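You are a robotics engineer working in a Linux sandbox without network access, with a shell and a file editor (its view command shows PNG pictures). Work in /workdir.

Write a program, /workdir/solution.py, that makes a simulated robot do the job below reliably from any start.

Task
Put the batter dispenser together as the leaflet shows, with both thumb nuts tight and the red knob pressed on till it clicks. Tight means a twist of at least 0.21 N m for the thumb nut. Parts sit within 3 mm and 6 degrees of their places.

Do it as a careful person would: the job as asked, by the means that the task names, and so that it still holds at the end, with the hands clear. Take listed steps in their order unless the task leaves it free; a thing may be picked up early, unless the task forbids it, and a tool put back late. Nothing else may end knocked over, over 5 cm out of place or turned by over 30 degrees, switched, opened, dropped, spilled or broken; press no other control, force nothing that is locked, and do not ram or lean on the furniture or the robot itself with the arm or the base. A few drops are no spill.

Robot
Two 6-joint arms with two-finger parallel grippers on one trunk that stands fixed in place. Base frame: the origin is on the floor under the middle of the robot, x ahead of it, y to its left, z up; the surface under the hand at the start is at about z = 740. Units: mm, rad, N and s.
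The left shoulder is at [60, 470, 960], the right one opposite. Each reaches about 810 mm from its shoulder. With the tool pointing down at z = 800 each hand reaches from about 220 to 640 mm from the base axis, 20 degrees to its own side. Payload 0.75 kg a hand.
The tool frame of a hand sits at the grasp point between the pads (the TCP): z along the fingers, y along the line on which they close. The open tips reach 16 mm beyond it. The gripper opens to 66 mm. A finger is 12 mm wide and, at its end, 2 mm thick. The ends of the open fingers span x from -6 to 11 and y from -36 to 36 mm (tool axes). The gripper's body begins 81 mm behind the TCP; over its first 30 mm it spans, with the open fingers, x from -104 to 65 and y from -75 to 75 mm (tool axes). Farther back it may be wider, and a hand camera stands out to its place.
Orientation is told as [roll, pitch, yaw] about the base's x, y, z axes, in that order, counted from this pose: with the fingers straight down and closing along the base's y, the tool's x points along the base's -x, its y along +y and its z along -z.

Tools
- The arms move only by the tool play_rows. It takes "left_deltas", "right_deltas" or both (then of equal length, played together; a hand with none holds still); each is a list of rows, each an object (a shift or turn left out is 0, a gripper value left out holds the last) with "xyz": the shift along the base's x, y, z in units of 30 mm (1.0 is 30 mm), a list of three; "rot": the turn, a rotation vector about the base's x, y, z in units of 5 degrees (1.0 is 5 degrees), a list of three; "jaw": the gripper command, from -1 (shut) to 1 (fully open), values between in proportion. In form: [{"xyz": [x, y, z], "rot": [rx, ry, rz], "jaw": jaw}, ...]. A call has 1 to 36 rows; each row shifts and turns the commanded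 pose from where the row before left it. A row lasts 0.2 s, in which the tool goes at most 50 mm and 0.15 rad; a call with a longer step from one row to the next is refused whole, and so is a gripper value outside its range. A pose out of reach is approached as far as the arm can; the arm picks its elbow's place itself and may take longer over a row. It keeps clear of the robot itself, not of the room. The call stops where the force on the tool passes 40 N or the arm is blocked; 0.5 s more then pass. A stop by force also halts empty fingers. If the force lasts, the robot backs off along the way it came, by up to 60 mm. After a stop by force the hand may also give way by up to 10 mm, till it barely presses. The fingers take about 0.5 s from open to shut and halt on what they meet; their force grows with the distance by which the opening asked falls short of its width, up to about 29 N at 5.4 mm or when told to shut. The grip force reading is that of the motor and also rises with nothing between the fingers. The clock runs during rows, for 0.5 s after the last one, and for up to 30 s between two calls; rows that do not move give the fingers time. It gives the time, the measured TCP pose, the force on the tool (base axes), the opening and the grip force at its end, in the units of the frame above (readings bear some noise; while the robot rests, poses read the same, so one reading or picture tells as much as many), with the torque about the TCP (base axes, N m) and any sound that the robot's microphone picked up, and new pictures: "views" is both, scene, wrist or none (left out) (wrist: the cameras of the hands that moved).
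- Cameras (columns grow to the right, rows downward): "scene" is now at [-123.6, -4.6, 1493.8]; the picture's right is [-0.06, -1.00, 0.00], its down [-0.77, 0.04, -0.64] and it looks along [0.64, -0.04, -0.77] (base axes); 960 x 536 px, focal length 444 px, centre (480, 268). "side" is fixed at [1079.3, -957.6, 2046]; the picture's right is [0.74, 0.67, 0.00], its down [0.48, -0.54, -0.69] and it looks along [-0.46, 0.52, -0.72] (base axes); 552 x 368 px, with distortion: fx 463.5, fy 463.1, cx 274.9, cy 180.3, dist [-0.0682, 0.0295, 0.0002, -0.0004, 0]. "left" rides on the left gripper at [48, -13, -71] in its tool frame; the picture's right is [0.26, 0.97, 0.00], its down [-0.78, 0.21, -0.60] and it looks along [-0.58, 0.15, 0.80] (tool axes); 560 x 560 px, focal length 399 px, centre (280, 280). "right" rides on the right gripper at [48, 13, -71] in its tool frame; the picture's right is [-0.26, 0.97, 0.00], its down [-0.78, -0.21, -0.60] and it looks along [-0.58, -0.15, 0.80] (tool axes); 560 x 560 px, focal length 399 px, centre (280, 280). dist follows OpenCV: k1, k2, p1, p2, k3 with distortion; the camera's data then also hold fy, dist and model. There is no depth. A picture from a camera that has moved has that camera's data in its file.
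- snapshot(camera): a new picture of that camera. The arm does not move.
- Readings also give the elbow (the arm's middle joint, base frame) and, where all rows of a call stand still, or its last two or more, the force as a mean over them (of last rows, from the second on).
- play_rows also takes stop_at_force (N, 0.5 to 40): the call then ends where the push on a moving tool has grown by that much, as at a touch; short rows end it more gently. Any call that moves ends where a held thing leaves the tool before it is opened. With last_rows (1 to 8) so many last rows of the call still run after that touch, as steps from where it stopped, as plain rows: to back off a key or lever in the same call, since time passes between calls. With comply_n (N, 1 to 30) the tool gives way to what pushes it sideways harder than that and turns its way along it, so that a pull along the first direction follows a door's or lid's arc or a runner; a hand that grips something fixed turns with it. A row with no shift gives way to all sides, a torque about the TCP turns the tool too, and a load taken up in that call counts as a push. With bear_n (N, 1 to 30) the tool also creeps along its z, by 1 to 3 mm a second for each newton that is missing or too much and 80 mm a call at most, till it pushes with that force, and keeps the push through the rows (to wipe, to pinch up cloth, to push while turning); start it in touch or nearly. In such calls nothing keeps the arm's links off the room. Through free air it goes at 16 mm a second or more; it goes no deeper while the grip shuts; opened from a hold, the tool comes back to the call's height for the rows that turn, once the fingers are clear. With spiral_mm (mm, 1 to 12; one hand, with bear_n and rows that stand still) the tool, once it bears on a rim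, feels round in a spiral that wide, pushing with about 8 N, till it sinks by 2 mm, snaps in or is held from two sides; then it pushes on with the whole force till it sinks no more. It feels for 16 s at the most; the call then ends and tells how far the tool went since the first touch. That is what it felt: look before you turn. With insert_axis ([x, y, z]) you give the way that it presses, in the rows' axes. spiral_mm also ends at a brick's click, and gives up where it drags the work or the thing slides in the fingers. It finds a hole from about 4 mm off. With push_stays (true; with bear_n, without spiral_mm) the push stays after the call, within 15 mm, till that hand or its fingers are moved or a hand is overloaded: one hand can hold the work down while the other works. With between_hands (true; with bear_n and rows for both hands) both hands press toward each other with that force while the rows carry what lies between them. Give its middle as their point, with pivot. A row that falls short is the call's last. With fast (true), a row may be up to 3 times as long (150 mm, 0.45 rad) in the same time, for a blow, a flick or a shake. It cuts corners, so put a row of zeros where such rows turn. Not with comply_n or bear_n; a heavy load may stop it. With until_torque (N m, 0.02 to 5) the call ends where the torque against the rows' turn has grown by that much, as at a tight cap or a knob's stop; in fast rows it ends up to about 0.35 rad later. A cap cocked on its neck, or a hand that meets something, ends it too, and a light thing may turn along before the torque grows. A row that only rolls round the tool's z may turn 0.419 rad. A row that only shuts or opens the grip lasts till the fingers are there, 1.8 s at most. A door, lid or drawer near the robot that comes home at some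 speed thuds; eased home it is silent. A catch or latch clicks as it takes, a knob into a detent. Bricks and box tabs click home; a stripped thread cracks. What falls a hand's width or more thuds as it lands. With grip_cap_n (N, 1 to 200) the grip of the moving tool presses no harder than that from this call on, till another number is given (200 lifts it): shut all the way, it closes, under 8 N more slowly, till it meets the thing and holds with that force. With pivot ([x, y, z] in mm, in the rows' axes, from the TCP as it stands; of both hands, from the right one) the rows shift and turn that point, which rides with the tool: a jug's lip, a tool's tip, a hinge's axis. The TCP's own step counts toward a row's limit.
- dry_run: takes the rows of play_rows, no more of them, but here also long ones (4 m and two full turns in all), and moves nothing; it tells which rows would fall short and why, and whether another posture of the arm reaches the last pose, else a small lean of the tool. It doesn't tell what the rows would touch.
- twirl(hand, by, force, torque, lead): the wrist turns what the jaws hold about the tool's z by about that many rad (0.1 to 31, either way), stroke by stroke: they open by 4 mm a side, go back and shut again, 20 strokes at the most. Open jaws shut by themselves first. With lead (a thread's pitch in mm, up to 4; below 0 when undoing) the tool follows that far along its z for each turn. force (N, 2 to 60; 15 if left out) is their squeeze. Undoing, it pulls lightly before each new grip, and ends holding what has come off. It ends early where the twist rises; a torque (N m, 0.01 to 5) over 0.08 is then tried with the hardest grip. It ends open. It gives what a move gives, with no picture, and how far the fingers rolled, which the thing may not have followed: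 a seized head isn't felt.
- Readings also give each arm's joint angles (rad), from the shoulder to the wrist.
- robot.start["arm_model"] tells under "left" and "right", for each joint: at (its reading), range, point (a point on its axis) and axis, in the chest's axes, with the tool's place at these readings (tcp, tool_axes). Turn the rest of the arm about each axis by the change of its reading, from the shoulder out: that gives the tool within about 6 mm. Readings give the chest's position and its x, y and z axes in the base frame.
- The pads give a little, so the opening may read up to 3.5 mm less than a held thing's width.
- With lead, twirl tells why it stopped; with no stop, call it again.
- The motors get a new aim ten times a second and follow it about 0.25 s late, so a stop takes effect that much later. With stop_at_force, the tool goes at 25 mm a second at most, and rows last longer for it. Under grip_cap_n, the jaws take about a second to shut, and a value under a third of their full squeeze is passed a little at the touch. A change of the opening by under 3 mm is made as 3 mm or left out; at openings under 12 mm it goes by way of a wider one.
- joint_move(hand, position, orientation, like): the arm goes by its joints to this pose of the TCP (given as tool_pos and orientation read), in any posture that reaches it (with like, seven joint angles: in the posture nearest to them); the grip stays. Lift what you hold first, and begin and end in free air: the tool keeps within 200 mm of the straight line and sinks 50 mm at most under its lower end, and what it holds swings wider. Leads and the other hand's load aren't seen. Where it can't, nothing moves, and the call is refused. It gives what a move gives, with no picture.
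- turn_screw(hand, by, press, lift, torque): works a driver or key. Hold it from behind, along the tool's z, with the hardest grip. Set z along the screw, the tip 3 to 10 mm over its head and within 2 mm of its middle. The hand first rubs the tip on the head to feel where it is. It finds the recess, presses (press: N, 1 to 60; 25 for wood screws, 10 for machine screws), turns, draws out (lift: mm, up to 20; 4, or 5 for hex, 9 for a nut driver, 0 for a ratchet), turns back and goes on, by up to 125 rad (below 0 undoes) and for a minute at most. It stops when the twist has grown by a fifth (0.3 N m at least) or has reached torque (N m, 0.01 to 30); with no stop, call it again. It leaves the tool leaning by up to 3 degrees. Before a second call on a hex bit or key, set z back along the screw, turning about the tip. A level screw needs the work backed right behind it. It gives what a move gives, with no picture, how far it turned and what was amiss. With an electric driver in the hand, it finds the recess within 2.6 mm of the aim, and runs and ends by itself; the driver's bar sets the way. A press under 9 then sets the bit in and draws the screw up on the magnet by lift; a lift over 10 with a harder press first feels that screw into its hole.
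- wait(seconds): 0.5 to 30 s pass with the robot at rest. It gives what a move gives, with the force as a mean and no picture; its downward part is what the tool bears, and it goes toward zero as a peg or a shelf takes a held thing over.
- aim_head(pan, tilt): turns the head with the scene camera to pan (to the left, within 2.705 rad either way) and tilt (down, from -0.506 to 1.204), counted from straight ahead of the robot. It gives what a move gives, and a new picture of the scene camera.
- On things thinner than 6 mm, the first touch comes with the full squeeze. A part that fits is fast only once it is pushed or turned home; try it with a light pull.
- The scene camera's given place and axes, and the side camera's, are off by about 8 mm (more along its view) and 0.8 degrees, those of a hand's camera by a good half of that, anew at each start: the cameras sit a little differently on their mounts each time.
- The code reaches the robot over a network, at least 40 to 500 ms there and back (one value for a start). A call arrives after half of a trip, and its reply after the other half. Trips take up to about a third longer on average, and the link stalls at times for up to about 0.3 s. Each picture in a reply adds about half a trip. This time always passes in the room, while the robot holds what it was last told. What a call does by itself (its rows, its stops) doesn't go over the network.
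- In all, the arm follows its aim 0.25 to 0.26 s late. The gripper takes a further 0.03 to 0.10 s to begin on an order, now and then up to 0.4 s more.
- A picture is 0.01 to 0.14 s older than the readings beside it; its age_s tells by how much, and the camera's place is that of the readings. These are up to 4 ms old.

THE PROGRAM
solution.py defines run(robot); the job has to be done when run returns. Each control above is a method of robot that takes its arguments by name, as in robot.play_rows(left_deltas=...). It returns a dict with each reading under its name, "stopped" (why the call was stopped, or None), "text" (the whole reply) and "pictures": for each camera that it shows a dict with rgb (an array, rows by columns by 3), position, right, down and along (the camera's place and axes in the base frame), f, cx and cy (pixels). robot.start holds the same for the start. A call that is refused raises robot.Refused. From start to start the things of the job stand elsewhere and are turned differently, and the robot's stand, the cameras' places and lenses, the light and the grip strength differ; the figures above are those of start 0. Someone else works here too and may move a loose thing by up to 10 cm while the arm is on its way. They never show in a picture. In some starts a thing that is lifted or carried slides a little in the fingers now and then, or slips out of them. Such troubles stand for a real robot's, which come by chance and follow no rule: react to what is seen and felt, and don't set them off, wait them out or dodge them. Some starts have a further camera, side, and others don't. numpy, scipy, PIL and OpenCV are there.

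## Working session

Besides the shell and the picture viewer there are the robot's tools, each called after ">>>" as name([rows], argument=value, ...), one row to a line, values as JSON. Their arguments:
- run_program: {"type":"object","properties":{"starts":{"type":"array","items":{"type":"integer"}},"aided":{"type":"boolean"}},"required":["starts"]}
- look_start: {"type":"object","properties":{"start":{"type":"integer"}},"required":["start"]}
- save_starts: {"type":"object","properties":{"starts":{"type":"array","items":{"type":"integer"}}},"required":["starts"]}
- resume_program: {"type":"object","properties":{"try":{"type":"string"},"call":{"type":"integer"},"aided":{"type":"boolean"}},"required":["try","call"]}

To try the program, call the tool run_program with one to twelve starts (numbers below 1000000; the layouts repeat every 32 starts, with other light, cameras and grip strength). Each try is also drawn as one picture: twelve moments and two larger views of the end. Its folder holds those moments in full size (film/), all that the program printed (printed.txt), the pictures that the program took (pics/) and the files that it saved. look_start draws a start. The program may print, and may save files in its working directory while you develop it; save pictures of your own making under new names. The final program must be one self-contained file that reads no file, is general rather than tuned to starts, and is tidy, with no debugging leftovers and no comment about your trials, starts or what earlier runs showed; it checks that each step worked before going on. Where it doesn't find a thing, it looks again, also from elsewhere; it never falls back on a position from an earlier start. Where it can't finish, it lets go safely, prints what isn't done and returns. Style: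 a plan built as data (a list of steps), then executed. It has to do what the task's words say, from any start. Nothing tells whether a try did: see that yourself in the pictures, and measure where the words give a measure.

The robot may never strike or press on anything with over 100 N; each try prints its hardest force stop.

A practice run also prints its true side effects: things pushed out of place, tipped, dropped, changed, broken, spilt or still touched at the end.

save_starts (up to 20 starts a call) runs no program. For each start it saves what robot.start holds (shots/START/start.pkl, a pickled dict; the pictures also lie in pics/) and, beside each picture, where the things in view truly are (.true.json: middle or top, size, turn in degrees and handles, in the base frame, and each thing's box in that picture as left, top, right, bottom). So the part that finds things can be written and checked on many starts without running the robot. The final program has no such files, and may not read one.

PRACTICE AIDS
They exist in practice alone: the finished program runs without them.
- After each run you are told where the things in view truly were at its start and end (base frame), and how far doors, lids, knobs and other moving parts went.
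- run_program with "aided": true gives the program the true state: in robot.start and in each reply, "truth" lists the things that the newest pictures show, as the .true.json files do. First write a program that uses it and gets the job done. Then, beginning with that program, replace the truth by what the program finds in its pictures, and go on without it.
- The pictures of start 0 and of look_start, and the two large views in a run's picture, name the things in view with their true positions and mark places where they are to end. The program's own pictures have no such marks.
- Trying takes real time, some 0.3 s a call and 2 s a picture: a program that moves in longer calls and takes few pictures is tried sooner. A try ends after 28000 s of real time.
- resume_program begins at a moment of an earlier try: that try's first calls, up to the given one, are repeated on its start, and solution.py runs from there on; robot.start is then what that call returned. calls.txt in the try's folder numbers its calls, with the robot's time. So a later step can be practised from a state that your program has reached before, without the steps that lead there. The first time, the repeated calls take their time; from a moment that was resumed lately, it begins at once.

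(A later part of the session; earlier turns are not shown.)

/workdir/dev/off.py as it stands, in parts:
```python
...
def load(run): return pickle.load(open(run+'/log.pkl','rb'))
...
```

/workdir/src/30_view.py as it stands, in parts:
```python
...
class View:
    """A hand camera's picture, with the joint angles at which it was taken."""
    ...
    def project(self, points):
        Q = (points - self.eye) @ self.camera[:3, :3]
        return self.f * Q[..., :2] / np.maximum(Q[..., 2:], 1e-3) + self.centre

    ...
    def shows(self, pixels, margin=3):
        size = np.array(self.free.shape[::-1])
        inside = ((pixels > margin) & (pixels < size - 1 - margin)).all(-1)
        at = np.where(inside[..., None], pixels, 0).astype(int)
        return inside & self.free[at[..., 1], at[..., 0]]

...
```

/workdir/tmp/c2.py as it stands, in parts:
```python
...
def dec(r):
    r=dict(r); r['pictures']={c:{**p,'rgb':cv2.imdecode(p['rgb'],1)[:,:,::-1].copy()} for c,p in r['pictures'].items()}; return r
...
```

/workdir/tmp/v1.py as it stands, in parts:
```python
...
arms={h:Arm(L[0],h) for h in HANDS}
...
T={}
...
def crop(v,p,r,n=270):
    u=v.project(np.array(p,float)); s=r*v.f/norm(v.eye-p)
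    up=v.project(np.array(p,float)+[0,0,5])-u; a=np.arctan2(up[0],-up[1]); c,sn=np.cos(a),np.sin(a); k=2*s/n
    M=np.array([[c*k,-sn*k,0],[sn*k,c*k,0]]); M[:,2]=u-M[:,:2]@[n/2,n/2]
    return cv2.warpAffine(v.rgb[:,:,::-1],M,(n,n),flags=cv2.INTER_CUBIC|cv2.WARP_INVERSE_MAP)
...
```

View /workdir/tmp/m.png

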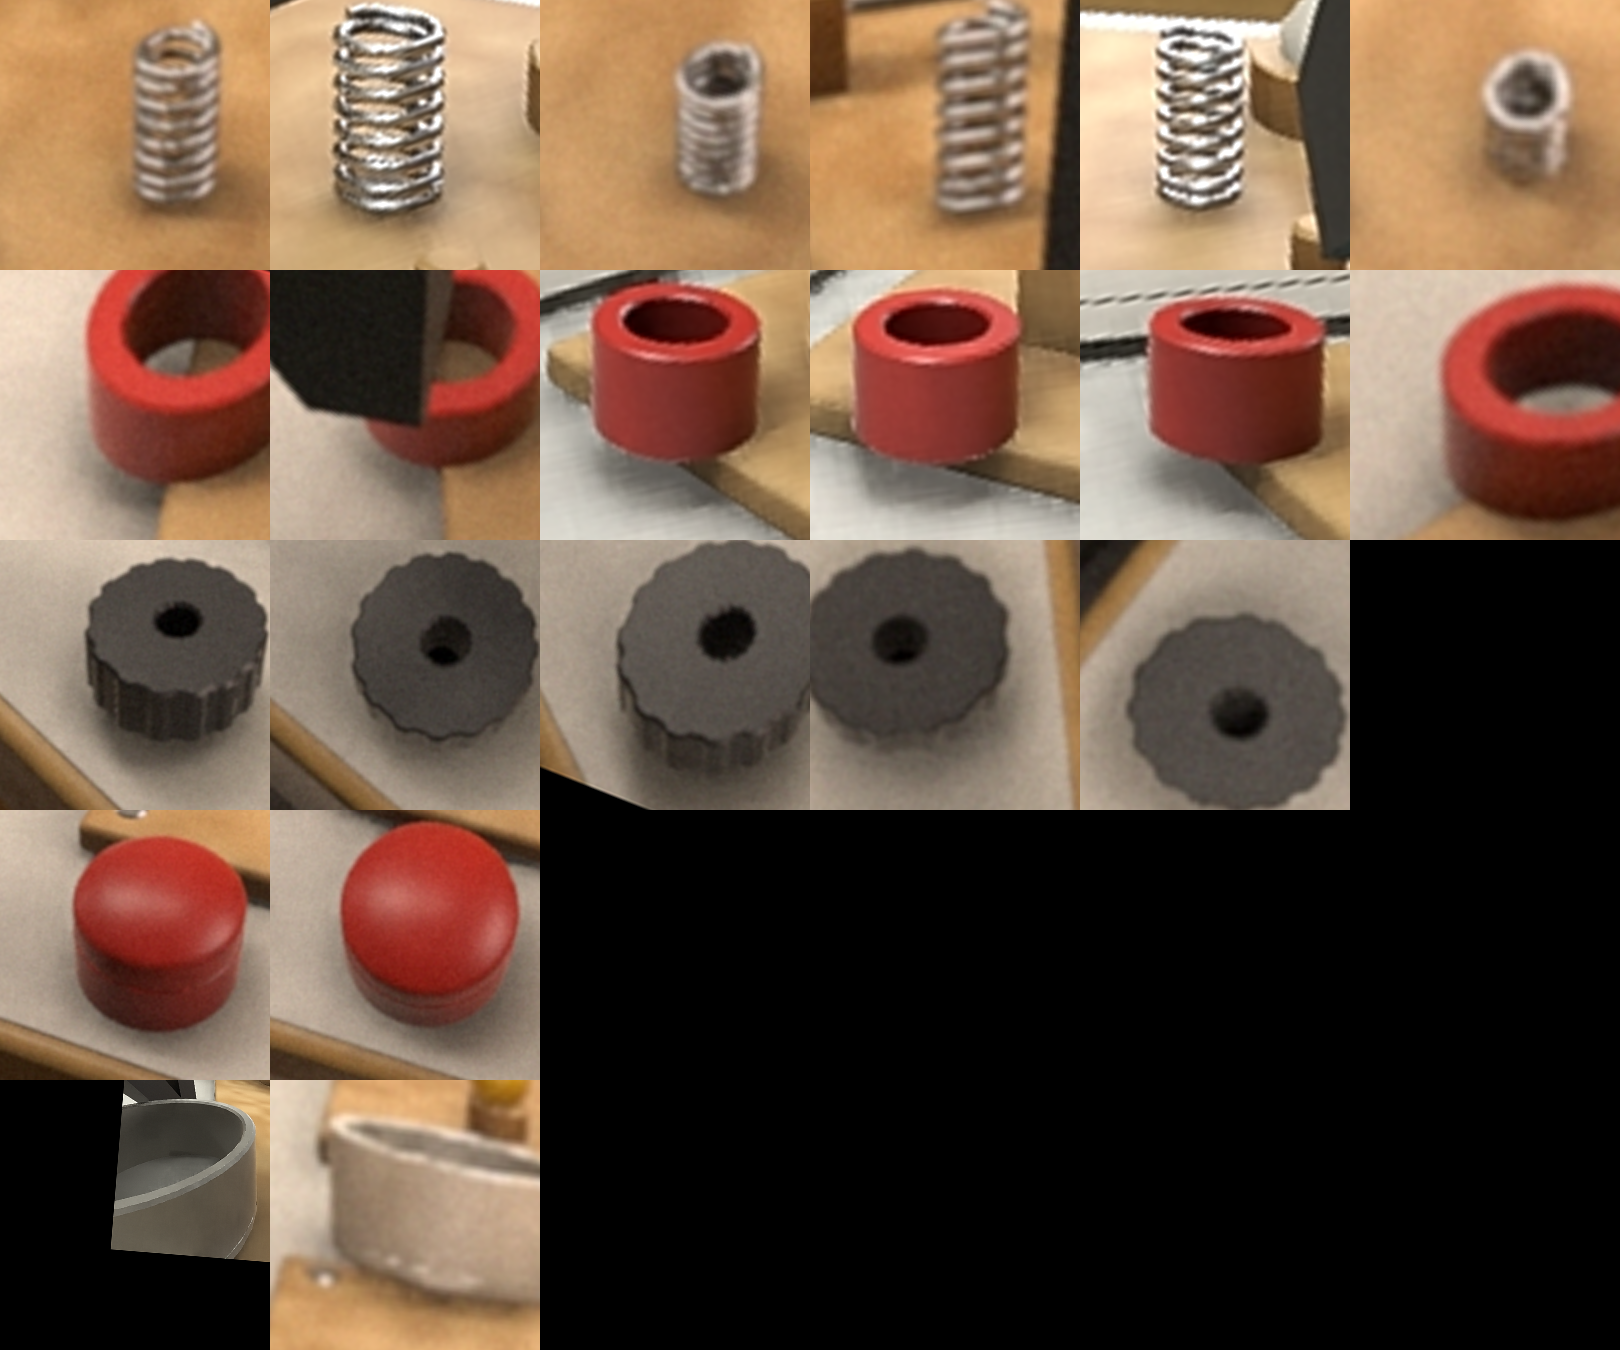

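```bash
cd /workdir; cat > tmp/v2.py <<'E'
import sys; sys.argv=sys.argv[:1]; exec(open('tmp/v1.py').read())
for r in L[1:]:
    for h in HANDS:
        if h in r['pictures']:
            v=View(dec(r),arms[h]); print(h,v.q,np.array(r[h+'_joint angles'])[[0,1,3,4,5,6]]-v.q,v.mount[:3,3],r['pictures'][h].get('age_s'))
L=pickle.load(open('runs/006_start1/log.pkl','rb'))
views=[View(dec(r),arms[h]) for r in L[1:] for h in HANDS if h in r['pictures']]
rows=[]
for h in HANDS:
  for n,r in(('portion ring',22),('thumb nut',22)):
    p=np.array(T[n]['centre']); vs=sorted([v for v in views if v.arm.name==h and v.shows(v.project(p[None]),30)[0]],key=lambda v:norm(v.eye-p))[:8]
    ims=[crop(v,p,r,200) for v in vs]; ims+=[np.zeros((200,200,3),np.uint8)]*(8-len(ims)); rows.append(np.hstack(ims))
cv2.imwrite('tmp/m.png',np.vstack(rows))
E
python3 tmp/v2.py | head -24
```

```text
right [ 0.68  0.19  1.45 -0.01  1.5   0.68] [-0. -0. -0. -0.  0. -0.] [ 48.59  12.47 -71.14] 0.037
right [0.59 0.12 1.57 0.01 1.47 0.06] [ 0.  0. -0.  0.  0. -0.] [ 48.49  12.89 -71.06] 0.045
right [ 0.47  0.12  1.57  0.01  1.47 -0.58] [ 0.  0. -0.  0.  0. -0.] [ 48.69  12.96 -71.23] 0.042
right [0.41 0.52 1.16 0.01 1.46 0.05] [-0.  0. -0. -0.  0. -0.] [ 48.7   12.65 -71.24] 0.03
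right [ 0.42  0.26  1.72 -0.03  0.83  0.08] [ 0.  0. -0. -0.  0.  0.] [ 48.38  12.9  -71.17] 0.039
right [ 0.57  0.1   1.89 -0.1   0.83  0.27] [-0.  0. -0.  0.  0. -0.] [ 48.75  12.89 -71.66] 0.038
right [ 0.57 -0.    2.03 -0.04  0.94  0.24] [-0.  0. -0.  0.  0. -0.] [ 48.5  12.8 -71.7] 0.037
right [ 0.75 -0.05  2.39 -0.72  0.43  1.19] [ 0. -0. -0.  0.  0. -0.] [ 48.63  12.7  -71.65] 0.031
right [ 1.    0.27  2.11 -0.    0.75  0.48] [-0.  0. -0.  0.  0. -0.] [ 48.63  12.73 -71.04] 0.048
right [ 1.12  0.19  2.35 -0.4   0.4   0.96] [-0. -0.  0. -0. -0. -0.] [ 48.77  12.71 -71.51] 0.048
right [1.11 0.65 1.45 0.04 1.2  0.21] [-0. -0.  0.  0.  0. -0.] [ 48.85  13.09 -71.36] 0.045
right [ 1.16  0.44  1.94 -0.13  0.55  0.41] [-0. -0. -0.  0.  0. -0.] [ 48.25  12.8  -71.57] 0.045
right [1.06 0.62 1.16 0.04 1.56 0.18] [-0.  0. -0.  0.  0. -0.] [ 48.47  13.11 -71.05] 0.019
right [1.05 0.69 1.1  0.17 1.46 1.01] [ 0. -0. -0. -0.  0. -0.] [ 48.77  12.42 -71.04] 0.026
right [0.91 0.64 1.48 0.14 1.2  0.67] [-0.  0.  0.  0.  0. -0.] [ 48.8   12.78 -70.83] 0.048
right [0.99 0.82 1.11 0.14 1.35 0.77] [-0.  0. -0.  0.  0. -0.] [ 48.56  12.64 -71.12] 0.023
right [ 1.1   0.37  1.84 -0.07  0.72  0.28] [ 0.  0. -0. -0.  0. -0.] [ 48.47  12.98 -71.28] 0.033
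right [0.91 1.01 0.36 0.03 1.98 0.14] [ 0.    0.01 -0.01  0.    0.01 -0.  ] [ 48.53  12.98 -70.84] 0.038
right [0.91 1.05 0.29 0.05 2.01 0.25] [ 0.    0.02 -0.03 -0.    0.02  0.  ] [ 48.38  13.07 -71.11] 0.048
right [ 0.87  0.68  1.02 -0.18  1.56 -1.19] [ 0.  0. -0. -0.  0. -0.] [ 47.93  13.47 -71.06] 0.033
right [ 0.88  0.83  0.89 -0.14  1.57 -0.83] [-0.  0. -0.  0.  0. -0.] [ 47.88  13.18 -71.18] 0.022
right [ 0.9   0.33  1.79 -0.18  0.78 -0.51] [-0.  0. -0. -0.  0. -0.] [ 48.18  12.85 -71.34] 0.02
right [ 0.79  0.75  1.17 -0.15  1.37 -0.89] [-0.  0. -0. -0.  0. -0.] [ 47.99  13.47 -70.99] 0.042
right [ 0.75  0.91  0.83 -0.08  1.6  -0.45] [-0.  0.  0.  0.  0. -0.] [ 48.46  12.99 -70.82] 0.05
```

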